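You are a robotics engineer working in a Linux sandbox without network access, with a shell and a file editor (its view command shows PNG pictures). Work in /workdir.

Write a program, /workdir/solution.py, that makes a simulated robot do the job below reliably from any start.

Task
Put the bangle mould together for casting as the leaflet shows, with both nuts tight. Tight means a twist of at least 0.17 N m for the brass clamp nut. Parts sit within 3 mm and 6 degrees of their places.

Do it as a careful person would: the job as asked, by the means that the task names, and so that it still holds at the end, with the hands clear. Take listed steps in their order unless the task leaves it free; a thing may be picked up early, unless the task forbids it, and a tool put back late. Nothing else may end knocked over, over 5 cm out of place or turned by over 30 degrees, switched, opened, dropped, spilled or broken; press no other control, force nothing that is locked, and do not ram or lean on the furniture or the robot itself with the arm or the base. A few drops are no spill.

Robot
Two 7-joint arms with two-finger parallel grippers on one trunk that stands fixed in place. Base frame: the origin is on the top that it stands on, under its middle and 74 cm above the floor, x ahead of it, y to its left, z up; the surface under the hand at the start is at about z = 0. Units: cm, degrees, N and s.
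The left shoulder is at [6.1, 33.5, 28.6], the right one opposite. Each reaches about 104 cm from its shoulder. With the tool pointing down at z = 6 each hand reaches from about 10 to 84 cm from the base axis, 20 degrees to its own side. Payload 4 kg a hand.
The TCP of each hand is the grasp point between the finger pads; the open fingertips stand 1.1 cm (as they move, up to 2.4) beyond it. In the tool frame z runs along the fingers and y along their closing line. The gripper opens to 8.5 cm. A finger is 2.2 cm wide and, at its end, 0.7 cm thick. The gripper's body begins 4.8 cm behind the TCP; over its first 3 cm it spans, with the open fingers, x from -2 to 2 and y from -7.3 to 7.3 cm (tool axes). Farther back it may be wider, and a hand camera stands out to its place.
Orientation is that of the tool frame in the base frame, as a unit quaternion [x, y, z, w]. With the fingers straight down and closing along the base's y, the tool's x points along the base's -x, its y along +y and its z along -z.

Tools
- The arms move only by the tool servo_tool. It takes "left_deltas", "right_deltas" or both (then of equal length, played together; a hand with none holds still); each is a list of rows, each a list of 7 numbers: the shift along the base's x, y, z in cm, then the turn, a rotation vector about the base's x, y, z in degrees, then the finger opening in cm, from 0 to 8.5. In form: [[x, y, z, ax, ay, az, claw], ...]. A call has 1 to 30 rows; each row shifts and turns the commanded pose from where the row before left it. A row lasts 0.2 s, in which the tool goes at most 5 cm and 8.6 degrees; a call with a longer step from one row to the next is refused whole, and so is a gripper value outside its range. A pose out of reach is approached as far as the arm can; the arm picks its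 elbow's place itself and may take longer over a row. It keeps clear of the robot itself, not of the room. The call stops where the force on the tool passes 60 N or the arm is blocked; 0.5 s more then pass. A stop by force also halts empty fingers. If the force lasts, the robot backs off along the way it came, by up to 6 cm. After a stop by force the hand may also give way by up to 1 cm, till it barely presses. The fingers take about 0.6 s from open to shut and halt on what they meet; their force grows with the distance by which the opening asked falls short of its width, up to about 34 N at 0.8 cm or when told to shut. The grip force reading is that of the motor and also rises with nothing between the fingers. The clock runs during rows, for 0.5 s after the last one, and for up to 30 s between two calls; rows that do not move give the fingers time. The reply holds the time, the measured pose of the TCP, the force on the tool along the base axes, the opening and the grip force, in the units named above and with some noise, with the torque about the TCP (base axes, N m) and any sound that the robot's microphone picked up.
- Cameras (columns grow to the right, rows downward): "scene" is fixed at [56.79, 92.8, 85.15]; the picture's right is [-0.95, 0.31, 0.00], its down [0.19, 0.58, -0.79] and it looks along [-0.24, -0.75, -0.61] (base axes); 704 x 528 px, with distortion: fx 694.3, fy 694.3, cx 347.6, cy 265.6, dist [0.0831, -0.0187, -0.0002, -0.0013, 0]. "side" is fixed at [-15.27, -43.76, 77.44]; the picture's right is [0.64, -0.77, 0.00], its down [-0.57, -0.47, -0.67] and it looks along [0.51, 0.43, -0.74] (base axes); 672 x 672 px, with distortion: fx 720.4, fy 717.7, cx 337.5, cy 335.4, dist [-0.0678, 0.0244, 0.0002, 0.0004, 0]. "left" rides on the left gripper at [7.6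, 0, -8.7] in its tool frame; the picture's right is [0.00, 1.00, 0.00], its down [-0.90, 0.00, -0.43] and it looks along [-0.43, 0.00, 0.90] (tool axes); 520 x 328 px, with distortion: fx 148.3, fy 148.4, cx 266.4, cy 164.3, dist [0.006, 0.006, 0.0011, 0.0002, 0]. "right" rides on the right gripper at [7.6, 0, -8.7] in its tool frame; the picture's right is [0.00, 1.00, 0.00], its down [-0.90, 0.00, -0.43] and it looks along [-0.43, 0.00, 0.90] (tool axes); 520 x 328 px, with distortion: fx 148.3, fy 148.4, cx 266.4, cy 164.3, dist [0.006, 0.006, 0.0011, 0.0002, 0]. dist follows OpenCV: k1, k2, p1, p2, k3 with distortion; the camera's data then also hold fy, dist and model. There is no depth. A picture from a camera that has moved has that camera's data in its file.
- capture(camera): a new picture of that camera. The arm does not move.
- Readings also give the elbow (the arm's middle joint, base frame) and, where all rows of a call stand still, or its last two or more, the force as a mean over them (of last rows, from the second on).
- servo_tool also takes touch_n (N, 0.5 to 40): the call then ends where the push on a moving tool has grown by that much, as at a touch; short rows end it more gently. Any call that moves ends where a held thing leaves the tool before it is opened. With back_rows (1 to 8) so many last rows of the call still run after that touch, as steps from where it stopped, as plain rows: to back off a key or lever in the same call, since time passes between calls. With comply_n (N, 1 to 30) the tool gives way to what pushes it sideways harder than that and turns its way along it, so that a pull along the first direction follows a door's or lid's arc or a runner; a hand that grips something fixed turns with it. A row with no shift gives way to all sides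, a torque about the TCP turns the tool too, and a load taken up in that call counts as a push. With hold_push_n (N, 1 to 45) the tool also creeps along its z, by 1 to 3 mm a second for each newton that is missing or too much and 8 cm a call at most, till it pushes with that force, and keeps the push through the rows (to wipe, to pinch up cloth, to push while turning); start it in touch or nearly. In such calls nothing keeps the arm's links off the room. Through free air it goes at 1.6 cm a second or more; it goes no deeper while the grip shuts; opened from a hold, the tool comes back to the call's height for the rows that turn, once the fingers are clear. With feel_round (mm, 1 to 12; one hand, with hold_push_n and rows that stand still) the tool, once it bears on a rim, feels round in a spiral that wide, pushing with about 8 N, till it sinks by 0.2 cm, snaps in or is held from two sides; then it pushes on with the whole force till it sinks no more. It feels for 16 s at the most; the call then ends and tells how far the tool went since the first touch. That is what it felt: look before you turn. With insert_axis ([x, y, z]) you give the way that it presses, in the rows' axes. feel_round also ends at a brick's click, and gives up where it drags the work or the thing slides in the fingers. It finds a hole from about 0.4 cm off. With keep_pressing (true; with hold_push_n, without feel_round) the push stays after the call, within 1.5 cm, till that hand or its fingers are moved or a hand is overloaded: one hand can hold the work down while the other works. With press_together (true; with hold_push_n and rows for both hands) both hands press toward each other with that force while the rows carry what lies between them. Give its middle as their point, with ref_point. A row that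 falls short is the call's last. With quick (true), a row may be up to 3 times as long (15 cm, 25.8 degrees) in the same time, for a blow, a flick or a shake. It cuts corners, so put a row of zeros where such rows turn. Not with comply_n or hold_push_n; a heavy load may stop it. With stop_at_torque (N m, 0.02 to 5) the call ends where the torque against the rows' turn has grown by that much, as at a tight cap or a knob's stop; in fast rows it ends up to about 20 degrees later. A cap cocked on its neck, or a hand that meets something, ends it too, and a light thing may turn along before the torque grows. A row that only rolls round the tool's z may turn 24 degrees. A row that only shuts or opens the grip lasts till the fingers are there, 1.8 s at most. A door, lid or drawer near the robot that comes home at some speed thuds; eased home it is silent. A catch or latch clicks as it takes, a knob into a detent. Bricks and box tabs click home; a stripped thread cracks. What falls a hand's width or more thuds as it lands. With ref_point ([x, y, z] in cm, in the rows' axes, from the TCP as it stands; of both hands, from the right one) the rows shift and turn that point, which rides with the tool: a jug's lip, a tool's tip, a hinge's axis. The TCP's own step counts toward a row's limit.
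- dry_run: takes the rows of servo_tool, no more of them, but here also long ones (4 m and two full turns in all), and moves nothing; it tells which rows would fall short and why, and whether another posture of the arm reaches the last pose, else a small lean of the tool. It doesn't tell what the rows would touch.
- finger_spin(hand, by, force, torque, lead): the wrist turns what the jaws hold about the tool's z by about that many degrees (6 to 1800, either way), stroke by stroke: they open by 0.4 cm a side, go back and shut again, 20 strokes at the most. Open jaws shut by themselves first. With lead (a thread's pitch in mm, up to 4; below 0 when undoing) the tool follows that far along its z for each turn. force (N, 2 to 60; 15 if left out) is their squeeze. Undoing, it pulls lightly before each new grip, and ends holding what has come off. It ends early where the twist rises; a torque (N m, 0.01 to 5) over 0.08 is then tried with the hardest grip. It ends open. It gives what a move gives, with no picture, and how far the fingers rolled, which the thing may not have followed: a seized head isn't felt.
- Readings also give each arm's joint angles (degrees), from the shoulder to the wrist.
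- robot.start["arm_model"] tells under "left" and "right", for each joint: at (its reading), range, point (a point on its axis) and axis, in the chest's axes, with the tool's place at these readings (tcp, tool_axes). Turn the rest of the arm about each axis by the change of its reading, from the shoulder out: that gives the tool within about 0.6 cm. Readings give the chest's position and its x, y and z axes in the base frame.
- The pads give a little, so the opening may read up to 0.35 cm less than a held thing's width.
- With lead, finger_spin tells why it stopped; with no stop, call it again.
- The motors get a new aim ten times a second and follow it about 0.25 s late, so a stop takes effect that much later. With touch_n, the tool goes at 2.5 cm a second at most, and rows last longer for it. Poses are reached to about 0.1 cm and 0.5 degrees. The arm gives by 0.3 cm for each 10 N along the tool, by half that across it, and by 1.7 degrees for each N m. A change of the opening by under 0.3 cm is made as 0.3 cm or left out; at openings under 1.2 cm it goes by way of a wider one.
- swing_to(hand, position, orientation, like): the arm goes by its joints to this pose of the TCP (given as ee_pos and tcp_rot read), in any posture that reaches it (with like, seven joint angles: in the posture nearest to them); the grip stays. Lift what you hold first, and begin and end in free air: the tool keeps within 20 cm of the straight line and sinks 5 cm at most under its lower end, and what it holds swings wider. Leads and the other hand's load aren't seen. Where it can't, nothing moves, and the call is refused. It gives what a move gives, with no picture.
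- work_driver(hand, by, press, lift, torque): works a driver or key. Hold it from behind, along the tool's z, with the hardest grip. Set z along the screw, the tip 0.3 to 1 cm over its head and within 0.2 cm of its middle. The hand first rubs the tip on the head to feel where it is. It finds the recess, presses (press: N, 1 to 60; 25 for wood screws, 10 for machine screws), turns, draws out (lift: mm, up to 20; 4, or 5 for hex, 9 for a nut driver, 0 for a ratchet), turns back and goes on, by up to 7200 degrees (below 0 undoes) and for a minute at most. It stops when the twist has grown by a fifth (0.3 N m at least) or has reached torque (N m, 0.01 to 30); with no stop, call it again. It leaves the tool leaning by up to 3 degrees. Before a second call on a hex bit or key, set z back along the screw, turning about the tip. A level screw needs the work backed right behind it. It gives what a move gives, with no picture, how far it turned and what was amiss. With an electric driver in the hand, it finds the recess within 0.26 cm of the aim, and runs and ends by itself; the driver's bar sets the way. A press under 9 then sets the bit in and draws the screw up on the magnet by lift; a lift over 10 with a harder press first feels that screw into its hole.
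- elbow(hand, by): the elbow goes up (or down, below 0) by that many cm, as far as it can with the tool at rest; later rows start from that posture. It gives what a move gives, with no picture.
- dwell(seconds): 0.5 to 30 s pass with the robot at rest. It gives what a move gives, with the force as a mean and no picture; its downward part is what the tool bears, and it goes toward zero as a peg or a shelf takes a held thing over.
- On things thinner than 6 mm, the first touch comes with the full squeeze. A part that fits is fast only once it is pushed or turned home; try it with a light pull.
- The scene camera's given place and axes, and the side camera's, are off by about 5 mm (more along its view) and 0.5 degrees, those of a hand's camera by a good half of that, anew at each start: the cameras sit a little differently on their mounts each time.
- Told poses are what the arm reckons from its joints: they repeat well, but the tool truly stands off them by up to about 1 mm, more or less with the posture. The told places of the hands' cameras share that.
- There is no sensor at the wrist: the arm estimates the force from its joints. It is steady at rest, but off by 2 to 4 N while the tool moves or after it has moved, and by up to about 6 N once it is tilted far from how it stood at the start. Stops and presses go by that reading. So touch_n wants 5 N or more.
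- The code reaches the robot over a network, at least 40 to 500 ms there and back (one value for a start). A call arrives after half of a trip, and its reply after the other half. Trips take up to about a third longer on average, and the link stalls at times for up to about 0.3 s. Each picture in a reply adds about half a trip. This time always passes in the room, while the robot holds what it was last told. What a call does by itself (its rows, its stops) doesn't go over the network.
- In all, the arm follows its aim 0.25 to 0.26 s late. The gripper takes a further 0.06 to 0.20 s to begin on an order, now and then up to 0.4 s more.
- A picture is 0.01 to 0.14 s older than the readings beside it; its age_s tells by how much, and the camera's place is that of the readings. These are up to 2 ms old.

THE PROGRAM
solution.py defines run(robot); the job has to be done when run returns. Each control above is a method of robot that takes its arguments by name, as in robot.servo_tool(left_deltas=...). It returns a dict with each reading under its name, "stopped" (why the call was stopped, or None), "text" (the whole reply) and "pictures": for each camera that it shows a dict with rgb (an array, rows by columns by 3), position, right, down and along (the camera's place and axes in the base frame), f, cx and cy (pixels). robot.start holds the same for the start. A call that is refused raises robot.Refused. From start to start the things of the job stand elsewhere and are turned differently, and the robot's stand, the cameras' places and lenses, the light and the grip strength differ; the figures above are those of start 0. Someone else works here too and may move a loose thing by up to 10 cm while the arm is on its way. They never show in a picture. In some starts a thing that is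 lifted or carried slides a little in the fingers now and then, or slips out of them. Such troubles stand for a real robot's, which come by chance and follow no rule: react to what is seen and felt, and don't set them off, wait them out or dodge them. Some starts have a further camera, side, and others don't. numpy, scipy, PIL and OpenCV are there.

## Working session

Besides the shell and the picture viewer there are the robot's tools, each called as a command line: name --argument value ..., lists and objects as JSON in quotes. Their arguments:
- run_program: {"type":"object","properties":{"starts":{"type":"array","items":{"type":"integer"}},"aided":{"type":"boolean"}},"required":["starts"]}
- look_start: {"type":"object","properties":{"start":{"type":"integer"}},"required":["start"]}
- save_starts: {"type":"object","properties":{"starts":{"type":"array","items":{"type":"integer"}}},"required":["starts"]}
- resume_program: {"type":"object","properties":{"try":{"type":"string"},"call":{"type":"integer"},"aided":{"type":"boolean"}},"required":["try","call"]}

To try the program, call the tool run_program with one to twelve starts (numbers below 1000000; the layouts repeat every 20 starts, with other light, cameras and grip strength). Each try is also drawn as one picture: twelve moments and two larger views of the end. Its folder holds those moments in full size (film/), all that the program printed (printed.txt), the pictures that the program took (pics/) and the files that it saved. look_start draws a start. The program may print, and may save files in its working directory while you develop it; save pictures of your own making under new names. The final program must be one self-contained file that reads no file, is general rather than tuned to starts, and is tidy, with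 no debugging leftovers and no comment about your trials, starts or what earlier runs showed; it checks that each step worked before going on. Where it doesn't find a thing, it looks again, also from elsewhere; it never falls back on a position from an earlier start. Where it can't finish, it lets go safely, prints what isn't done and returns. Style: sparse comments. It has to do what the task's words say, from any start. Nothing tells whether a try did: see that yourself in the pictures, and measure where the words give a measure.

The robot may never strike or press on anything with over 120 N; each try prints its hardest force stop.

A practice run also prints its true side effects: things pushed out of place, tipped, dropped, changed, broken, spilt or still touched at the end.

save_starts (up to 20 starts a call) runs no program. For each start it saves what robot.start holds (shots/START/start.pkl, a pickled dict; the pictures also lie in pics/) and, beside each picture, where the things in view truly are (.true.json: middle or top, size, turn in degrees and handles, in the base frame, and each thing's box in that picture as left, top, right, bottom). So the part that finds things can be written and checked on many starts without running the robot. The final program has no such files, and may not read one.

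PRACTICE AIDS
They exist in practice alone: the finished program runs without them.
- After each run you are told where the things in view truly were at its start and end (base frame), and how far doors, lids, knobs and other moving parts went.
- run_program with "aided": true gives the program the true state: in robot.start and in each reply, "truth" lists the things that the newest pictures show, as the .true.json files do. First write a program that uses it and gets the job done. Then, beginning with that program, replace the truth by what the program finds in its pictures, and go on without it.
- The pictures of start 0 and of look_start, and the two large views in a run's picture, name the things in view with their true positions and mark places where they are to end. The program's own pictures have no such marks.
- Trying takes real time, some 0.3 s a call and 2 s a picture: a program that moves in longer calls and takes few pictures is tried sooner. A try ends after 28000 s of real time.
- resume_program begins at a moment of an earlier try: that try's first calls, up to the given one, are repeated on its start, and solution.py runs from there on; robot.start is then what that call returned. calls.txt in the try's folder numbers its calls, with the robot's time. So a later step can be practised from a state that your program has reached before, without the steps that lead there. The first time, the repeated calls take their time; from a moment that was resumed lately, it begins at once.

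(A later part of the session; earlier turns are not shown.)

```bash
cd /workdir; cat src/b_vision.py src/c_parts.py
```

```text
# ---------------------------------------------------------------- cameras

CAMERA_AT = np.array([7.62, 0.0, -8.65])
CAMERA_AXES = turn([0, -25.5, 0]) @ turn([0, 0, 90])


def box(xs, ys, zs):
    return np.array([(x, y, z) for x in xs for y in ys for z in zs], float)


class View:
    """A picture of a hand camera, with the tool's pose when it was taken."""

    def __init__(self, arm, picture):
        self.arm, self.tool_p, self.opening = arm, arm.p, arm.opening
        told = np.array([picture[k] for k in ('right', 'down', 'along')], float).T
        self.tool_R = Rot.from_matrix(told @ CAMERA_AXES.T).as_matrix()
        self.rgb = np.asarray(picture['rgb'], np.float32)
        self.focal = np.array([picture['f'], picture.get('fy', picture['f'])], float)
        self.centre = np.array([picture['cx'], picture['cy']], float)
        self.dist = np.array(picture.get('dist', np.zeros(5)), float)
        self.clear = ~self.hand()
        logs = np.log(cv2.GaussianBlur(self.rgb, (0, 0), 0.7) + 4)
        tint = logs[..., ::2] - logs[..., 1:2]
        palm = self.paint([self.tool_p + box((-2, 2), (-3, 3), (-8, -5.5)) @ self.tool_R.T])
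        self.red, self.blue = (tint - np.median(tint[palm], 0)).transpose(2, 0, 1)
        self.light = self.rgb.min(2) / np.percentile(self.rgb.min(2)[self.clear], 80)

    def camera(self, mount=None):
        mount = self.arm.mount if mount is None else mount
        return (self.tool_p + self.tool_R @ (CAMERA_AT + mount[:3]), self.tool_R @ turn(mount[3:]) @ CAMERA_AXES)

    def project(self, points, mount=None):
        eye, axes = self.camera(mount)
        local = (points - eye) @ axes
        flat = np.clip(local[..., :2] / np.maximum(local[..., 2:], 0.01), -4, 4)
        x, y, (k1, k2, p1, p2, k3) = flat[..., 0], flat[..., 1], self.dist
        r = x * x + y * y
        return self.centre + self.focal * np.stack([x * k + 2 * p1 * x * y + p2 * (r + 2 * x * x),
                                                    y * k + 2 * p2 * x * y + p1 * (r + 2 * y * y)], -1)

    def at_height(self, pixels, z):
        flat = cv2.undistortPoints(((np.reshape(pixels, (-1, 1, 2)) - self.centre) / self.focal),
                                   np.eye(3), self.dist)[:, 0]
        eye, axes = self.camera()
        rays = np.c_[flat, np.ones(len(flat))] @ axes.T
        return eye + rays * ((z - eye[2]) / np.minimum(rays[:, 2], -0.01))[:, None]

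    def paint(self, hulls, grow=0):
        mask = np.zeros(self.rgb.shape[:2], np.uint8)
        for hull in hulls:
            pixels = np.round(self.project(hull) * 8).astype(np.int32)
            cv2.fillConvexPoly(mask, cv2.convexHull(pixels), 1, shift=3)
        return cv2.dilate(mask, cv2.getStructuringElement(cv2.MORPH_ELLIPSE, (2 * grow + 1,) * 2)) > 0

    def without(self, parts):
        """This view, less what the parts cover."""
        view = copy.copy(self)
        view.clear = self.clear & ~self.paint([hull for part in parts for hull in part.hulls()], 2)
        return view

    def stencil(self, kind):
        """This view with white where the picture has that kind of part's colour, and black elsewhere."""
        view = copy.copy(self)
        view.mask = cv2.morphologyEx(kind.colour(self).astype(np.uint8), cv2.MORPH_OPEN, np.ones((3, 3))) > 0
        view.rgb = view.mask[..., None] * np.float32([255, 200, 0])
        return view

    def hand(self):
        """Where the gripper covers the picture."""
        half, tip = self.opening / 2, tip_reach(self.opening)
        hulls = [box((-2, 2), (-4, 4), (-8, -4.9))]
        for s in (-1, 1):
            hulls += [np.r_[box((-1.1, 1.1), (s * half, s * (half + 0.7)), (tip,)),
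                            box((-1.1, 1.1), (s * half, s * (half + 1.45)), (tip - 0.8, tip - 3.8))],
                      np.r_[box((-1.4, 1.4), (s * half, s * (half + 2.4)), (tip - 3.9,)),
                            box((-2, 2), (s * 0.5, s * 7.3), (-7.5,))]]
        hulls = [self.tool_p + hull @ self.tool_R.T for hull in hulls]
        return self.paint(hulls, 2 if self.arm.calibrated else 14)

    def sample(self, image, pixels):
        pixels = np.asarray(pixels, np.float32)
        grid = pixels.reshape(-1, 1, 2) if pixels.ndim == 2 else pixels
        values = cv2.remap(image.astype(np.float32), grid, None, cv2.INTER_LINEAR)
        return values.reshape(pixels.shape[:-1] + image.shape[2:])

    def edges(self, points, tangents, reach, channels):
        """The picture's edges next to the projected points: places, normals and which were found."""
        pixels = self.project(points)
        along = unit(self.project(points + 0.01 * tangents) - pixels)
        normals = along[:, ::-1] * [1, -1]
        offsets = np.arange(-reach - 2, reach + 2.01, 0.25)
        lines = pixels[:, None] + normals[:, None] * offsets[:, None]
        profile = np.mean([self.sample(self.rgb, lines + k * along[:, None]) for k in (-0.7, 0, 0.7)], 0)
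        slope = 4 * np.linalg.norm(gaussian_filter1d(profile @ channels.T, 2.5, axis=1, order=1), axis=2)
        open_ = self.sample(self.clear, lines) > 0.99
        peak = (slope >= np.roll(slope, 1, 1)) & (slope > np.roll(slope, -1, 1)) & (abs(offsets) <= reach) & open_
        row, best = np.arange(len(pixels)), (peak * slope * np.exp(-(offsets / reach) ** 2)).argmax(1)
        before, top, after = slope[row, best - 1], slope[row, best], slope[row, best + 1]
        shift = offsets[best] + 0.125 * (before - after) / np.minimum(before - 2 * top + after, -1e-6)
        seen = self.sample(self.clear, pixels) > 0.99
        return pixels + normals * shift[:, None], normals, seen & peak[row, best] & (top > 4), seen


# ---------------------------------------------------------------- shapes

def line(a, b, trim=0.25):
    a, b = np.array(a, float), np.array(b, float)
    length = np.linalg.norm(b - a)
    steps = np.linspace(trim, length - trim, max(2, int(length / 0.35)))
    return a + unit(b - a) * steps[:, None], np.tile(unit(b - a), (len(steps), 1))


def arc(centre, radius, count, start=0, end=360):
    angles = np.radians(start + (end - start) * (np.arange(count) + 0.5) / count)
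    c, s = np.cos(angles), np.sin(angles)
    return centre + radius * np.c_[c, s, 0 * c], np.c_[-s, c, 0 * c]


def joined(curves):
    return tuple(np.concatenate(part) for part in zip(*curves))


def rectangle(a, b, z):
    corners = [(a, -b, z), (a, b, z), (-a, b, z), (-a, -b, z)]
    return [line(corners[i - 1], corners[i], 0.4) for i in range(4)]


class Flat:
    """A part that is known by the edges of its top face."""

    def __init__(self, curves, channels=np.eye(3)):
        self.points, self.tangents = joined(curves)
        self.channels = np.array(channels, float)

    def outline(self, eye):
        return self.points, self.tangents


class Turned:
    """A part that is round about its z, from (radius, z) pairs; rings are edges on top faces."""

    def __init__(self, profile, rings=(), channels=np.eye(3)):
        self.channels = np.array(channels, float)
        self.radii, self.levels = np.array(profile, float).T
        self.rings, self.height = rings, self.levels[-1]

    def covers(self, eye, points, before=False):
        """Whether the sight lines through the points meet the part."""
        rays = unit(points - eye)
        span = np.hypot(self.height, 2 * self.radii.max())
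        depth = np.linspace(-span, -0.15 if before else span, 160)
        path = points[:, None] + rays[:, None] * depth[:, None]
        radius = np.interp(path[..., 2], self.levels, self.radii, left=-1, right=-1)
        return (np.hypot(path[..., 0], path[..., 1]) < radius).any(1)

    def outline(self, eye):
        curves = [arc([0, 0, z], r, int(14 + 14 * r)) for r, z in zip(self.radii, self.levels)]
        for r0, z0, r1, z1 in zip(self.radii, self.levels, self.radii[1:], self.levels[1:]):
            if z1 - z0 > 0.3:
                cosine = (r0 + (r1 - r0) * (eye[2] - z0) / (z1 - z0)) / max(np.hypot(*eye[:2]), 1e-6)
                for side in (-1, 1) if abs(cosine) < 0.98 else ():
                    out = heading(bearing(eye) + side * np.degrees(np.arccos(cosine)))
                    a, b = r0 * out + z0 * UP, r1 * out + z1 * UP
                    steps = np.linspace(0.15, 0.85, int((z1 - z0) / 0.2) + 1)[:, None]
                    curves.append((a + (b - a) * steps, np.tile(unit(b - a), (len(steps), 1))))
        points, tangents = joined(curves)
        across = 0.05 * unit(np.cross(tangents, points - eye))
        keep = ~(self.covers(eye, points + across) & self.covers(eye, points - across))
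        curves = [(points[keep], tangents[keep])]
        for r, z in self.rings:
            if unit(eye - z * UP)[2] > 0.45:
                points, tangents = arc([0, 0, z], r, int(14 + 14 * r))
                keep = ~self.covers(eye, points + 0.02 * UP, before=True)
                curves.append((points[keep], tangents[keep]))
        return joined(curves)


class Body:
    """A shape at a pose, with the freedom (cm, degrees, along the given axes) that a fit leaves it."""

    def __init__(self, shape, p, R, freedom=(2, 2, 0, 0, 0, 20), axes=None):
        self.shape, self.p, self.R = shape, np.array(p, float), np.array(R, float)
        self.freedom, self.axes = np.array(freedom, float), np.eye(3) if axes is None else axes
        self.pivot, self.match, self.seen = np.zeros(3), 0.0, 0.0

    @property
    def yaw(self):
        return bearing(self.R[:, 0])

    def at(self, point):
        return self.p + np.asarray(point, float) @ self.R.T

    def moved(self, change):
        R = turn(self.axes @ change[3:]) @ self.R
        return self.at(self.pivot) + self.axes @ change[:3] - R @ self.pivot, R


def fit(bodies, views, reaches=(6, 4, 3, 2, 2), calibrate=False):
    """Shift the bodies (and the camera's mount) till their edges lie on those of the pictures."""
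    arm = views[0].arm
    spread = np.concatenate([b.freedom for b in bodies] + [np.array([1, 1, 1, 0.5, 0.5, 0.5]) * calibrate])
    free, state, mount = np.flatnonzero(spread), np.zeros(len(spread)), arm.mount

    def misses(state, k, view, points, targets, normals):
        p, R = bodies[k].moved(state[6 * k:6 * k + 6])
        seen_from = view.arm.mount if view.arm is not arm else mount + state[-6:]
        return ((view.project(p + points @ R.T, seen_from) - targets) * normals).sum(1)

    for reach in reaches:
        pairs, totals = [], np.zeros((len(bodies), 2))
        for k, body in enumerate(bodies):
            p, R = body.moved(state[6 * k:6 * k + 6])
            for view in views:
                points, tangents = body.shape.outline((view.camera()[0] - p) @ R)
                targets, normals, found, seen = view.edges(p + points @ R.T, tangents @ R.T, reach, body.shape.channels)
                totals[k] += seen.sum(), len(seen)
                if found.any():
                    pairs.append((k, view, points[found], targets[found], normals[found]))
        slopes = []
        for pair in pairs:
            base, slope = misses(state, *pair), np.zeros((len(pair[2]), len(state)))
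            for i in free[(free // 6 == pair[0]) | (free >= len(state) - 6)]:
                slope[:, i] = (misses(state + 1e-3 * np.eye(len(state))[i], *pair) - base) / 1e-3
            slopes.append(slope[:, free])
        for _ in range(4 if pairs else 0):
            miss, slope = np.concatenate([misses(state, *pair) for pair in pairs]), np.concatenate(slopes)
            weight = 2 / (1 + (miss / max(0.35, reach / 5)) ** 2)
            state[free] -= np.linalg.solve(slope.T @ (slope * weight[:, None]) + np.diag(spread[free] ** -2.0),
                                           slope.T @ (weight * miss) + state[free] / spread[free] ** 2)
        arm.mount = mount + state[-6:]
    hits = np.zeros(len(bodies))
    for pair in pairs:
        hits[pair[0]] += np.exp(-0.5 * (misses(state, *pair) / 0.6) ** 2).sum()
    for k, body in enumerate(bodies):
        body.p, body.R = body.moved(state[6 * k:6 * k + 6])
        body.match, body.seen = hits[k] / max(totals[k, 0], 8), totals[k, 0] / totals[k, 1]


# ---------------------------------------------------------------- the parts, each with its origin at its foot

STUD, STUD_TOP, BASE_TOP, PLATE_TOP = 4.9, 5.0, 1.2, 4.0
VENT_PORT, CONE_PORT = np.array([0, -3.43, 0.8]), np.array([0, 3.45, 0.8])


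def drum(radius, low, high, x=0.0):
    levels = np.linspace(low, high, int((high - low) / 0.8) + 2)
    return np.concatenate([arc([x, 0, z], radius, int(6 + 6 * radius))[0] for z in levels])


def slab(corners, low, high):
    edge = joined([line([*a, 0], [*b, 0], 0) for a, b in zip(corners, corners[1:] + corners[:1])])[0][::2]
    edge = np.r_[edge, np.c_[corners, np.zeros(len(corners))]]
    return np.r_[edge + low * UP, edge + high * UP]


def block(x0, x1, y0, y1, low, high):
    return slab([(x0, y0), (x1, y0), (x1, y1), (x0, y1)], low, high)


class Grasp:
    """Where the fingers take a part: the point on its top, the width, the depth, and the closing line's turn from x."""

    def __init__(self, at, width, depth, turned=0.0, slack=1.2):
        self.at, self.width, self.depth, self.turned = np.array(at, float), width, depth, turned
        self.pinch, self.opening = self.at - depth / 2 * UP, width + slack


class Kind:
    """A kind of part: its colour, its edges, its bulk as convex pieces, and its grasps, the best first."""

    def __init__(self, name, colour, shape, bulk, *grasps):
        self.name, self.colour, self.shape, self.bulk, self.grasps = name, colour, shape, bulk, grasps
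        self.points = np.concatenate(bulk)
        self.middle, self.big = self.points.mean(0), np.ptp(self.points[:, 1]) > 5
        self.round = isinstance(shape, Turned)

    def makeshifts(self):
        """Skewed grasps for shifting a round part that lies on its side; the jaws turn it square as they shut."""
        best = self.grasps[0]
        return tuple(Grasp(best.at, best.width, best.depth, by, 1.2 + abs(by) / 14) for by in (-20, 20, -35, 35, -50, 50))


SHELL_SIDE = [(0, 3.77), (0, 4.7), (4.4, 4.7), (5.8, 3.3), (5.8, 0)]

BASE = Kind('base', lambda v: (v.blue > -0.06) & (abs(v.red) < 0.15),
            Flat(rectangle(7, 5.2, 1.05), channels=[[1, 0, -1]]),
            [block(-7, 7, -5.2, 5.2, 0, BASE_TOP)] + [drum(0.25, BASE_TOP, STUD_TOP, s * STUD) for s in (-1, 1)])
CORE = Kind('core', lambda v: (v.light > 1) & (v.blue > -0.12) & (abs(v.red) < 0.1),
            Turned([(3.12, 0), (3.12, 2), (0.76, 2.001), (0.76, 5.15), (0.65, 5.3)], [(3.12, 2)]),
            [np.r_[drum(3.15, 0, 2), drum(2, 2, 2)], drum(0.78, 2, 5.3)], Grasp((0, 0, 5.3), 1.55, 2.4))
SHELL = Kind('half shell', lambda v: (v.red > 0.1) & (v.blue > -0.03),
             Flat([line((a[0], s * a[1], 2), (b[0], s * b[1], 2)) for s in (-1, 1)
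                   for a, b in zip(SHELL_SIDE, SHELL_SIDE[1:])]
                  + [arc([0, 0, 2], 3.77, 30, -86, 86), arc([STUD, 0, 2], 0.3, 10)]),
             [slab([(x, s * y) for x, y in piece], 0, 2) for s in (-1, 1)
              for piece in ([(0, 3.77), (0, 4.7), (4.4, 4.7), (2.3, 3)], [(2.3, 3), (4.4, 4.7), (5.8, 3.3), (5.8, 0), (3.77, 0)])],
             Grasp((4.7, 0, 2), 2.2, 1.15), *(Grasp((3.55, 3.55 * s, 2), 2.83, 1.15, 45 * s) for s in (-1, 1)))
PLATE = Kind('plate', lambda v: (v.red < -0.15) & (v.blue > 0.17),
             Flat(rectangle(5.8, 4.7, 0.8) + [arc([x, y, 0.8], r, 10) for x, y, r in (
                 (0, 0, 0.8), (STUD, 0, 0.3), (-STUD, 0, 0.3), (0, CONE_PORT[1], 0.36), (0, VENT_PORT[1], 0.22))]),
             [block(-5.8, 5.8, -4.7, 4.7, 0, 0.8)] + [block(x - 0.3, x + 0.3, -2.3, 2.3, 0.8, 2.2) for x in (-2.2, 2.2)],
             Grasp((0, 0, 2.2), 5.0, 1.1))
NUT = Kind('nut', lambda v: (v.blue < -0.6) & (v.red > -0.1) & (v.red < 0.15 - 0.27 * v.blue),
           Turned([(0.77, 0), (0.77, 1.38), (1.18, 1.4), (1.18, 2.5), (1.08, 2.6)], [(0.3, 2.6)]),
           [drum(0.77, 0, 1.4), drum(1.18, 1.4, 2.6)], Grasp((0, 0, 2.6), 2.36, 1.0))
VENT = Kind('vent tube', lambda v: (v.red < -0.25) & (v.blue < -0.05),
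            Turned([(0.2, 0), (0.24, 0.05), (0.24, 0.72), (0.6, 0.721), (0.6, 4)]),
            [drum(0.24, 0, 0.72), drum(0.6, 0.72, 4)], Grasp((0, 0, 4), 1.2, 1.7))
CONE = Kind('pouring cone', lambda v: (v.blue < -0.2) & (v.red > 0.42) & (v.red > 0.2 - 0.27 * v.blue),
            Turned([(0.36, 0), (0.41, 0.07), (0.41, 0.74), (0.76, 0.741), (0.76, 2), (1.51, 3.25), (1.51, 4.2)],
                   [(1.3, 4.2)]),
            [drum(0.41, 0, 0.74), drum(0.76, 0.74, 2), np.r_[drum(0.76, 2, 2), drum(1.51, 3.25, 4.2)]],
            Grasp((0, 0, 4.2), 3.02, 1.4))


class Part(Body):
    def __init__(self, kind, p, R):
        super().__init__(kind.shape, p, R)
        self.kind, self.fitted, self.shifted, self.tight = kind, kind is BASE, False, False

    @property
    def level(self):
        return self.R[2, 2] > 0.9999

    @property
    def upright(self):
        return self.R[2, 2] > 0.9

    @property
    def middle(self):
        return self.at(self.kind.middle)

    @property
    def heights(self):
        return self.at(self.kind.points)[:, 2]

    def hulls(self):
        return [self.at(piece) for piece in self.kind.bulk]

    def handle(self, grasp):
        """The point at which the part is taken, and how far below it the fingertips go."""
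        if self.upright or not self.kind.round:
            return self.at(grasp.at), grasp.depth
        point = self.at(grasp.pinch)
        return point, min(1.1, point[2] - self.heights.min() - 0.15)

    def grips(self, grasp, yaws, lean):
        """Tool poses that take the part between the ends of the pads."""
        point, depth = self.handle(grasp)
        R, side = frame(yaws, 0 * yaws + lean), 1.0 if lean > 0 else -1.0
        inward = side * frame(yaws, 0 * yaws)[:, :, 0] * max(0.0, 1.1 - 1.5 * np.sin(np.radians(abs(lean))))
        corner = point - depth * UP + inward
        return np.c_[corner - R @ [1.1 * side, 0, tip_reach(grasp.width)], yaws, 0 * yaws + lean]


class Load:
    """A part as the jaws hold and square it: its pose in the tool's axes."""

    def __init__(self, part, grasp, tool_p, tool_R):
        self.part, self.kind, self.grasp = part, part.kind, grasp
        self.sure, self.seen, self.home = part.level or not part.kind.big, None, None
        self.upright, self.origin = part.upright or self.kind.big, np.r_[part.middle[:2], part.heights.min()]
        R = tool_R.T @ part.R @ turn([0, 0, grasp.turned])
        axis, across = unit(R[:, 2] * [1, 0, 1]), np.array([0, 1.0 if R[1, 0] > 0 else -1.0, 0])
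        self.R = np.c_[across, np.cross(axis, across), axis] @ turn([0, 0, -grasp.turned])
        self.p = (part.at(grasp.pinch) - tool_p) @ tool_R * [1, 0, 1] - self.R @ grasp.pinch

    @property
    def points(self):
        return self.p + self.kind.points @ self.R.T

    @property
    def lean(self):
        """The tool's lean at which the part stands upright."""
        return np.degrees(np.arctan2(-self.R[0, 2], -self.R[2, 2]))

    def follow(self, tool_p, tool_R):
        self.part.p, self.part.R = tool_p + tool_R @ self.p, tool_R @ self.R

    def yaw_for(self, part_yaw):
        return wrap(part_yaw + bearing(self.R[1]) - 90)

    def over(self, place, yaws):
        """Tool poses that stand the part at the place."""
        yaws = np.atleast_1d(yaws)
        leans = np.full(len(yaws), self.lean)
        return np.c_[place - frame(yaws, leans) @ self.p, yaws, leans]

    def laid(self, spot, yaws):
        """Tool poses that put the part down at the spot: upright if it is big or was so, or else on its side."""
        leans = np.full(len(yaws), self.lean if self.upright else self.lean - 90 * np.sign(self.lean))
        points = self.points @ frame(yaws, leans).transpose(0, 2, 1)
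        return np.c_[spot[:2] - points.mean(1)[:, :2], spot[2] - points[..., 2].min(1), yaws, leans]


def hand_boxes(opening):
    """Lower and upper corners of boxes round one half of the hand, in its own axes; the pads come first."""
    half, tip = opening / 2, tip_reach(opening)
    return np.array([[(-1.1, half, tip - 0.8), (1.1, half + 1, tip)],
                     [(-1.1, half, tip - 3.8), (1.1, half + 1.45, tip - 0.8)],
                     [(-1.9, half, -4.8), (1.9, half + 2.6, tip - 3.8)],
                     [(-2, -1, -8.5), (2, 7.3, -3.5)],
                     [(6.8, -1, -12), (10.2, 2, -8.5)],
                     [(-5.8, -1, -19), (8.2, 5, -8.5)]])
```

```bash
cd /workdir; cat src/d_plan.py
```

```text
# ---------------------------------------------------------------- getting about

EVERY_WAY = np.arange(0, 360, 15.0)


class Bench:
    """The two arms and the parts between them."""

    def __init__(self, robot):
        self.robot = robot
        self.arms = [Arm(robot, 'left'), Arm(robot, 'right')]
        self.parts, self.blocked, self.vacated = [], [], []
        self.leaflet, self.sides = np.array([[38.0, -60, 0], [38.0, 60, 0]]), [46.0, 46.0]

    def other(self, arm):
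        return self.arms[1 - self.arms.index(arm)]

    def rest(self, arm):
        pose = np.array([[28, 34 * arm.sign, 25, 180, 0]], float)
        return pose[0], arm.postures(pose)[0]

    def links(self, arm, joints):
        p, R, points, _ = arm.chain(joints)
        shoulder, elbow, wrist = points[:, 1:2], points[:, 3:4], points[:, 5:6]
        steps = np.linspace(0, 1, 5)[:, None]
        return np.concatenate([(shoulder + elbow) / 2, elbow + (wrist - elbow) * steps,
                               wrist + (p[:, None] - wrist) * steps[1:3] * 0.8], 1)

    def obstacles(self, skip):
        """Balls (x, y, z, radius) that stand for the parts, the arms' columns and the two ends of the leaflet."""
        end = np.array([(x, 0, z) for z in range(0, 27, 2) for x in np.arange(z / 2, 19, 3)])
        groups = [(part.at(part.kind.points), 0.0) for part in self.parts if part is not skip]
        groups += [(arm.shoulder + np.arange(0, 26, 2)[:, None] * UP, 5.2) for arm in self.arms]
        groups += [(corner + end, 1.2) for corner in self.leaflet]
        return np.concatenate([np.c_[points, np.full(len(points), radius)] for points, radius in groups])

    def clearance(self, arm, joints, opening, skip=None, load=None):
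        """The least gap that rows of joint angles leave to the parts and the room."""
        p, R = arm.chain(joints)[:2]
        boxes = hand_boxes(opening)
        corners = np.concatenate([box(b[:, 0], (b[1, 1], -b[1, 1]), b[:, 2]) for b in boxes])
        if load is not None:
            boxes = np.r_[boxes, [[load.min(0), [load[:, 0].max(), abs(load[:, 1]).max(), load[:, 2].max()]]]]
        hand = p[:, None] + corners @ R.transpose(0, 2, 1)
        body = np.concatenate([hand, self.links(arm, joints)], 1)
        thick = np.r_[np.zeros(len(corners)), np.full(body.shape[1] - len(corners), 5.0)]
        x, y, z = body.transpose(2, 0, 1)
        idle = self.other(arm)
        pose, parked = self.rest(idle)
        beside = np.r_[self.links(idle, parked[None])[0], [pose[:3] + 4 * UP, pose[:3] + 10 * UP]]
        foot_x, foot_y, _ = self.leaflet.T
        short, past = np.interp(y, foot_y, foot_x) - x, np.maximum(foot_y[0] - y, y - foot_y[1])
        limits = [np.maximum(0.9 * (short + z / 2), past) - 1, short + 17, self.sides[0] - y, self.sides[1] + y,
                  np.hypot(x, y) - 10, np.linalg.norm(body[:, :, None] - beside, axis=3).min(2) - 10]
        gaps = [np.min(limits, 0) - thick, (z - thick - 1.7)[:, 16:]]
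        obstacles = self.obstacles(skip)
        local = (obstacles[:, :3] - p[:, None]) @ R
        local[..., 1] = abs(local[..., 1])
        for low, high in boxes:
            apart = np.linalg.norm(local - np.clip(local, low, high), axis=2) - obstacles[:, 3]
            gaps.append(np.where(apart > 0.1, apart, -5))
        return np.min([gap.min(1) for gap in gaps], 0)

    def choose(self, arm, poses, opening, skip, extra=0.0, load=None):
        """The cost, pose and joint angles of the best of the poses."""
        for pose, radius in self.blocked:
            alike = (abs((frame(*poses[:, 3:].T) * frame(*pose[3:])).sum(1))[:, 1:] > [0.9, 0.97]).all(1)
            extra = extra + 6.0 * alike * (np.linalg.norm(poses[:, :2] - pose[:2], axis=1) < radius)
        joints = arm.postures(poses)
        cost = strain(joints) + np.repeat(np.broadcast_to(extra, len(poses)), 6)
        able = np.flatnonzero(np.isfinite(cost))
        if len(able):
            gap = self.clearance(arm, joints[able], opening, skip, load)
            cost[able] += np.where(gap < 0.1, np.inf, 3 * np.maximum(0, 1.5 - gap))
        best = cost.argmin()
        return cost[best], poses[best // 6], joints[best]

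    def handiest(self, poses, opening, extra):
        """The hand, pose and joint angles that serve best for one of the poses."""
        cost, pose, joints, arm = min(((*self.choose(arm, poses, opening, None, extra), arm) for arm in self.arms),
                                      key=lambda option: option[0])
        if not np.isfinite(cost):
            raise Trouble('no hand gets to the mould')
        return arm, pose, joints

    def lowest(self, arm, p, R):
        """The least height of the fingertips and the load at rows of tool poses."""
        points = np.r_[box((-1.1, 1.1), (0,), (2.5,)), arm.load.points if arm.load else np.zeros((0, 3))]
        return (p[:, 2] + points @ R[:, 2].T).min()

    def leg(self, arm, start, end):
        """The clearance and the raised ends (poses, joint angles) of the best swing between two stances."""
        held, load = (arm.load.part, arm.load.points) if arm.load else (None, None)
        best = (-np.inf,)
        for height in (9, 10, 11, 12, 14, 16, 19, 22, 26, 30, 35):
            ends = np.array([raised(pose, max(0, height - pose[2])) for pose, _ in (start, end)])
            angles = arm.reach(ends, np.array([start[1], end[1]]))
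            if abs(angles).max() < 175:
                path = np.linspace(*angles, 25)
                p, R = arm.chain(path)[:2]
                way = unit(p[-1] - p[0])
                stray = np.linalg.norm(p - p[0] - np.outer((p - p[0]) @ way, way), axis=1).max()
                gap = min(1.5, self.clearance(arm, path, arm.opening, held, load).min(), self.lowest(arm, p, R) - 5,
                          19 - stray, p[:, 2].min() - ends[:, 2].min() + 5)
                best = max(best, (gap - height / 50, ends, angles[1]), key=lambda option: option[0])
                if gap == 1.5:
                    break
        return best

    def routes(self, arm, end):
        """Series of swings to a stance, the clearest first: direct, or by way of a stance in the open."""
        start = arm.aim, arm.joints
        routes = [[self.leg(arm, start, end)]]
        if routes[0][0][0] > 0:
            yield routes.pop()
        poses = np.array([[28, y * arm.sign, 22, yaw, 0] for y in (5, 22) for yaw in range(0, 360, 60)], float)
        for between in zip(poses, arm.postures(poses)[::6]):
            if np.isfinite(strain(between[1][None])):
                routes.append([self.leg(arm, start, between), self.leg(arm, between, end)])
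        rated = [(min(leg[0] for leg in route) - 0.3 * len(route), route) for route in routes]
        yield from (route for gap, route in sorted(rated, key=lambda option: -option[0])[:4] if gap > -4)

    def travel(self, arm, pose, joints):
        """Go up, swing over as low as is safe, and come down at the pose."""
        if not np.array_equal(pose, self.rest(arm)[0]):
            self.park(self.other(arm))
        for route in self.routes(arm, (pose, joints)):
            note('   route', *[f'{leg[0]:.1f} z{leg[1][1, 2]:.0f}' for leg in route])
            try:
                for _, ends, angles in route:
                    if abs(ends[0, 2] - arm.p[2]) > 0.2:
                        arm.go(ends[0])
                    arm.swing(ends[1], angles)
            except Refusal:
                if ends is route[0][1]:
                    continue
                break
            if ends[1, 2] > pose[2] + 0.2:
                arm.go(pose)
            return
        self.blocked.append((pose, 12))
        raise Refusal(f'the {arm.side} arm has no clear way')

    def park(self, arm):
        pose, joints = self.rest(arm)
        if np.linalg.norm(arm.p - pose[:3]) > 2 or abs(arm.joints - joints).max() > 30:
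            self.travel(arm, pose, joints)

    def plan(self, part, seat):
        """The cost, hand, grasp, pose and joint angles that serve best for carrying the part to the seat."""
        kind, best = part.kind, (np.inf,)
        lying = kind.round and abs(part.R[2, 2]) < 0.9
        ideal = 0 if part.upright or not kind.round or (lying and not seat) else -40
        leans = sorted(np.arange(-55, 56, 5.0), key=lambda lean: abs(lean + 0.1 - ideal))
        grasps = kind.grasps + (kind.makeshifts() if lying and not seat else ())
        for grasp, lean in itertools.product(grasps, leans):
            slant = abs(lean - ideal) / 15 if ideal else abs(lean) / 8 + 2 * bool(lean)
            slant += 8 * bool(grasp.turned) + abs(grasp.turned) / 10
            if slant > best[0] or (abs(lean) > 40 and part.upright):
                continue
            across = grasp.turned + (bearing(part.R[:, 2]) if lying else part.yaw + 90)
            groups = [EVERY_WAY] if kind.round and not lying else across + np.array([[0.0], [180.0]])
            swept = box((-1.1, 1.1), (grasp.opening / 2,), (0, 2.4)) if lying and grasp.turned else None
            for arm, yaws in itertools.product(self.arms, groups):
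                cost, grip, joints = self.choose(arm, part.grips(grasp, yaws, lean), grasp.opening, part,
                                                 slant + max(0.0, -arm.sign * part.p[1]) / 4, swept)
                if cost < best[0]:
                    cost += self.landing(arm, Load(part, grasp, grip[:3], frame(*grip[3:])), seat)[0]
                if cost < best[0]:
                    best = (cost, arm, grasp, grip, joints)
        return best

    def landing(self, arm, load, seat, yaws=EVERY_WAY):
        """The cost, pose and joint angles for bringing the load to a seat or, with none, to a free spot."""
        opening = load.grasp.width + 0.6
        if seat:
            poses = load.over(seat.p + seat.short * UP, yaws if load.kind.round else load.yaw_for(seat.yaw))
            return self.choose(arm, poses, opening, load.part, np.inf if abs(load.lean) > 65 else 0.0)
        poses = np.concatenate([load.laid(spot, yaws) for spot in self.vacated[-2:] or [load.origin]])
        return self.choose(arm, poses, opening, load.part, np.maximum(0, -arm.sign * poses[:, 1]) / 4, load.points)
```

```bash
cd /workdir; cat src/e_find.py
```

```text
# ---------------------------------------------------------------- finding parts

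SURE, LIKELY, POSSIBLE = 0.65, 0.4, 0.27
LEAFLET_WIDTH = 42


def distinct(guesses, count, apart):
    """The best of the (score, place, ...) guesses that are not near a better one."""
    kept = []
    for guess in sorted(guesses, key=lambda guess: -guess[0]):
        if len(kept) < count and all(np.linalg.norm((guess[1] - other[1])[:2]) > apart for other in kept):
            kept.append(guess)
    return kept


def around(point, radius):
    return point[:2] + np.array([[-radius], [radius]])


def edge_field(views, grid, channels):
    """The directions of the edges that the pictures show at the grid's points, as doubled angles."""
    field, count = 0, 0
    for view in views:
        pixels = view.project(grid)
        seen = cv2.erode(view.sample(view.clear, pixels), np.ones((7, 7))) > 0.99
        dy, dx = np.gradient(cv2.GaussianBlur(view.sample(view.rgb, pixels), (0, 0), 1.1) @ channels.T, axis=(0, 1))
        edge = ((dx + 1j * dy) ** 2).sum(-1)
        field, count = field + seen * edge / (abs(edge) + 12), count + seen
    field = field / np.maximum(count, 1)
    return np.stack([field.real, field.imag], -1).astype(np.float32)


def level_guesses(kind, views, area, heights, count):
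    """Level poses at which the part's top face has edges all round."""
    points, tangents = kind.shape.outline(1000 * UP + 0.1)
    guesses, cell = [], 0.25 if kind.big else 0.12
    rim = int(np.hypot(*(points - kind.middle)[:, :2].T).max() / cell) + 4
    xs, ys = (np.arange(low - rim * cell, high + rim * cell, cell) for low, high in area.T)
    for z in heights:
        grid = np.stack(np.meshgrid(xs, ys, z + np.percentile(points[:, 2], 75)), -1)[:, :, 0]
        field = edge_field(views, grid, kind.shape.channels)
        for yaw in [0] if kind.round else range(0, 360 if kind is SHELL else 180, 4):
            R = turn([0, 0, yaw])
            column, row, _ = np.round((points - kind.middle) @ R.T / cell).astype(int).T + rim
            doubled = 2 * np.radians(bearing((tangents @ R.T).T))
            kernel = np.zeros((2 * rim + 1, 2 * rim + 1, 2), np.float32)
            np.add.at(kernel, (row, column), -np.c_[np.cos(doubled), np.sin(doubled)] / len(points))
            score = cv2.matchTemplate(field, kernel, cv2.TM_CCORR)
            for i, j in np.argwhere((score > 0.15) & (score == cv2.dilate(score, np.ones((15, 15))))):
                guesses.append((score[i, j], np.array([xs[j + rim], ys[i + rim], z + kind.middle[2]]), R))
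    return [Part(kind, middle - R @ kind.middle, R) for _, middle, R in distinct(guesses, count, 6 * cell)]


def overlap(part, stencils):
    """How well the part's outline covers its colour, in the pictures that glare has spoilt least."""
    shares = []
    for view in stencils:
        shape = view.paint(part.hulls())
        if (shape & view.clear).sum() > 0.5 * shape.sum() > 0:
            near = (cv2.dilate(shape.astype(np.uint8), np.ones((13, 13))) > 0) & view.clear
            shares.append((shape & view.mask & near).sum() / ((shape | view.mask) & near).sum())
    return np.mean(np.sort(shares)[len(shares) // 3:]) if shares else 0.0


def colour_spots(kind, stencils, area, count):
    """Places at which the pictures agree on the part's colour."""
    masks, spots = [(view.mask & view.clear).astype(np.uint8) for view in stencils], []
    for view, mask in zip(stencils, masks):
        _, _, stats, centres = cv2.connectedComponentsWithStats(mask)
        for centre in centres[1:][np.argsort(-stats[1:, 4])[:10]]:
            spots.append(view.at_height(np.tile(centre, (28, 1)), np.linspace(0.6, 7.4, 28)))
    spots, blur = np.reshape(spots, (-1, 3)), 3 * kind.grasps[0].width ** 0.5
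    spots = spots[((spots[:, :2] > area[0]) & (spots[:, :2] < area[1])).all(1)]
    for _ in range(count if len(spots) else 0):
        votes, seen = 0, 1.0
        for view, mask in zip(stencils, masks):
            pixels = view.project(spots)
            votes += np.sqrt(view.sample(cv2.GaussianBlur(np.float32(mask), (0, 0), blur), pixels))
            seen += view.sample(view.clear, pixels)
        spot = spots[(votes / seen).argmax()]
        if (votes / seen).max() < 0.15:
            return
        yield spot
        for view, mask in zip(stencils, masks):
            mask[view.paint([spot + kind.points - kind.middle], 4)] = 0


def turned_guesses(kind, stencils, spot):
    """The attitudes in which the part covers its colour best at the spot; a round one either end first."""
    tilts = [(0, 0), (180, 0)] + [(tilt, way) for tilt in ((35, 85) if kind.round else (20, 45))
                                  for way in range(0, 360, 24 if kind.round else 60)]
    turns = [turn(tilt * heading(way)) @ turn([0, 0, yaw]) for tilt, way in tilts
             for yaw in ([0] if kind.round else range(0, 360, 24))]
    parts = sorted((Part(kind, spot - R @ kind.middle, R) for R in turns), key=lambda part: -overlap(part, stencils))
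    guesses, rests, half = [], np.array([0, 76 if kind is CONE else 90, 180]), kind.grasps[0].at / 2
    for part in parts[:5]:
        part.pivot, part.freedom = kind.middle, np.array([1, 1, 1, 20, 20, 20])
        fit([part], stencils, (10, 8, 6, 4, 3))
        if not kind.round:
            guesses.append(part)
        for axis in (part.R[:, 2], -part.R[:, 2]) if kind.round else ():
            tilt = rests[abs(rests - np.degrees(np.arccos(axis[2]))).argmin()]
            R = turn(tilt * heading(bearing(axis) + 90))
            if all(other.R[:, 2] @ R[:, 2] < 0.98 for other in guesses):
                guesses.append(Part(kind, part.at(half) - R @ half, R))
    return guesses


def polish(guess, views, stencils):
    """The guess fitted to the pictures, and rated. It stays level unless a tilt fits clearly better."""
    kind, fits = guess.kind, [guess]
    for tilt in [0] if kind is BASE else [0, 15]:
        part = Part(kind, fits[-1].p, fits[-1].R)
        part.pivot, part.freedom = kind.middle, np.array([1, 1, 0.7 * (kind is not BASE), tilt, tilt, 10])
        fit([part], views, (6, 4, 3, 2, 2) if kind.big else (4, 3, 2, 2))
        sunk = max(0.0, -0.3 - part.heights.min())
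        part.cover = overlap(part, stencils)
        doubt = (0.16 if part.upright and not kind.big else 0.06) * bool(tilt)
        part.rating = part.match + (0.2 if kind.big else 0.5) * (part.cover - 0.8) - doubt - sunk / 2
        part.rating -= max(0.0, 0.4 - part.cover) * kind.big
        part.rating *= part.seen > 0.15
        fits.append(part)
    return max(fits[1:], key=lambda part: part.rating)


def face_ports(plate, views):
    """Turn the plate's frame round if the larger, darker port lies on the wrong side."""
    def shade(port):
        hole = np.concatenate([arc(port, radius, 12)[0] for radius in (0.15, 0.27, 0.36)])
        pixels = [view.project(plate.at(np.r_[hole, arc(port, 0.75, 12)[0]])) for view in views]
        blues = np.array([view.sample(view.rgb[..., 2], at) for view, at in zip(views, pixels)])
        seen = np.array([view.sample(view.clear, at).min() > 0.99 for view, at in zip(views, pixels)])
        return blues[:, :len(hole)].mean(1) / np.maximum(np.median(blues[:, len(hole):], 1), 1), seen

    (large, seen), (small, also_seen) = shade(CONE_PORT), shade(VENT_PORT)
    note('   ports', large, small, seen & also_seen)
    if (large - small)[seen & also_seen].sum() > 0:
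        plate.R = plate.R @ turn([0, 0, 180])


def locate(kind, views, area, heights, count=1, hints=(), least=LIKELY):
    """Up to so many parts of a kind within the area (two corners), the surest first."""
    stencils = [view.stencil(kind) for view in views]
    found = [polish(hint, views, stencils) for hint in hints]

    def best(above):
        rated = [(part.rating, part.middle, part) for part in found if part.rating > above]
        return [part for _, _, part in distinct(rated, count, 2.0)]

    if kind.big:
        found += [polish(guess, views, stencils) for guess in level_guesses(kind, views, area, heights, count + 2)]
    for spot in colour_spots(kind, stencils, area, count + 1) if kind is not BASE else ():
        if sum(part.upright for part in best(SURE)) == count:
            break
        levels = np.arange(0, max(1.0, spot[2] - kind.middle[2] + 1), 0.5)
        guesses = level_guesses(kind, views, around(spot, 2), levels, 2)
        guesses += [Part(kind, np.r_[spot[:2], 0.3], np.eye(3))] * kind.round
        here = [polish(guess, views, stencils) for guess in guesses]
        if not any(part.rating > SURE for part in here):
            here += [polish(guess, views, stencils) for guess in turned_guesses(kind, stencils, spot)]
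        found += here
    for part in found[:len(hints)]:
        part.rating = max(part.rating + 0.08, part.match - 0.12)
    note('   locate', kind.name, *[f'{g.at(kind.middle)} t{np.degrees(np.arccos(min(1, g.R[2, 2]))):.0f} y{g.yaw if g.upright else bearing(g.R[:, 2]):.1f} r{g.rating:.2f} m{g.match:.2f} c{g.cover:.2f};' for g in sorted(found, key=lambda g: -g.rating)[:count + 1]])
    for part in best(least) if kind is PLATE else ():
        face_ports(part, views)
    return best(least)


def find_leaflet(views):
    """The two ends of the leaflet's foot, a long step from wood to paper; None if it does not show."""
    ys, xs = np.meshgrid(np.arange(-55, 55, 0.25), np.arange(32, 60, 0.25))
    best, ends = 0.7, None
    for slope in np.arange(-0.16, 0.17, 0.01):
        grid, steps, seen = np.stack([xs + slope * ys, ys, 0 * ys], -1), 0, 0
        for view in views:
            pixels = view.project(grid)
            clear = cv2.erode(view.sample(view.clear, pixels), np.ones((7, 7))) > 0.99
            step = gaussian_filter1d(view.sample(view.blue, pixels), 1.5, axis=0, order=1)
            steps, seen = steps + clear * np.tanh(np.maximum(100 * step, 0) - 0.5), seen + clear
        score = cv2.blur(steps / np.maximum(seen, 1), (4 * LEAFLET_WIDTH, 1))
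        if score.max() > best:
            middle, half = grid.reshape(-1, 3)[score.argmax()], np.array([slope, 1, 0]) * LEAFLET_WIDTH / 2
            best, ends = score.max(), np.array([middle - half, middle + half])
    return ends


def table_edge(views, sign):
    """How far to one side the table's top is seen to run on without a long edge."""
    ys = np.arange(42, 66, 0.25)
    grid = np.stack(np.meshgrid(np.arange(3, 48, 0.5), sign * ys, 0), -1)[:, :, 0]
    steps, seen = 0, 0
    for view in views:
        pixels = view.project(grid)
        clear = cv2.erode(view.sample(view.clear, pixels), np.ones((9, 1))) > 0.99
        step = gaussian_filter1d(np.log(view.sample(view.rgb, pixels) + 4), 3, axis=0, order=1)
        steps, seen = steps + clear * np.linalg.norm(step, axis=2), seen + clear
    plain = (steps < 0.02 * seen).mean(1) > 0.2
    return ys[np.r_[plain[:-1], False].argmin()] - 0.5
```

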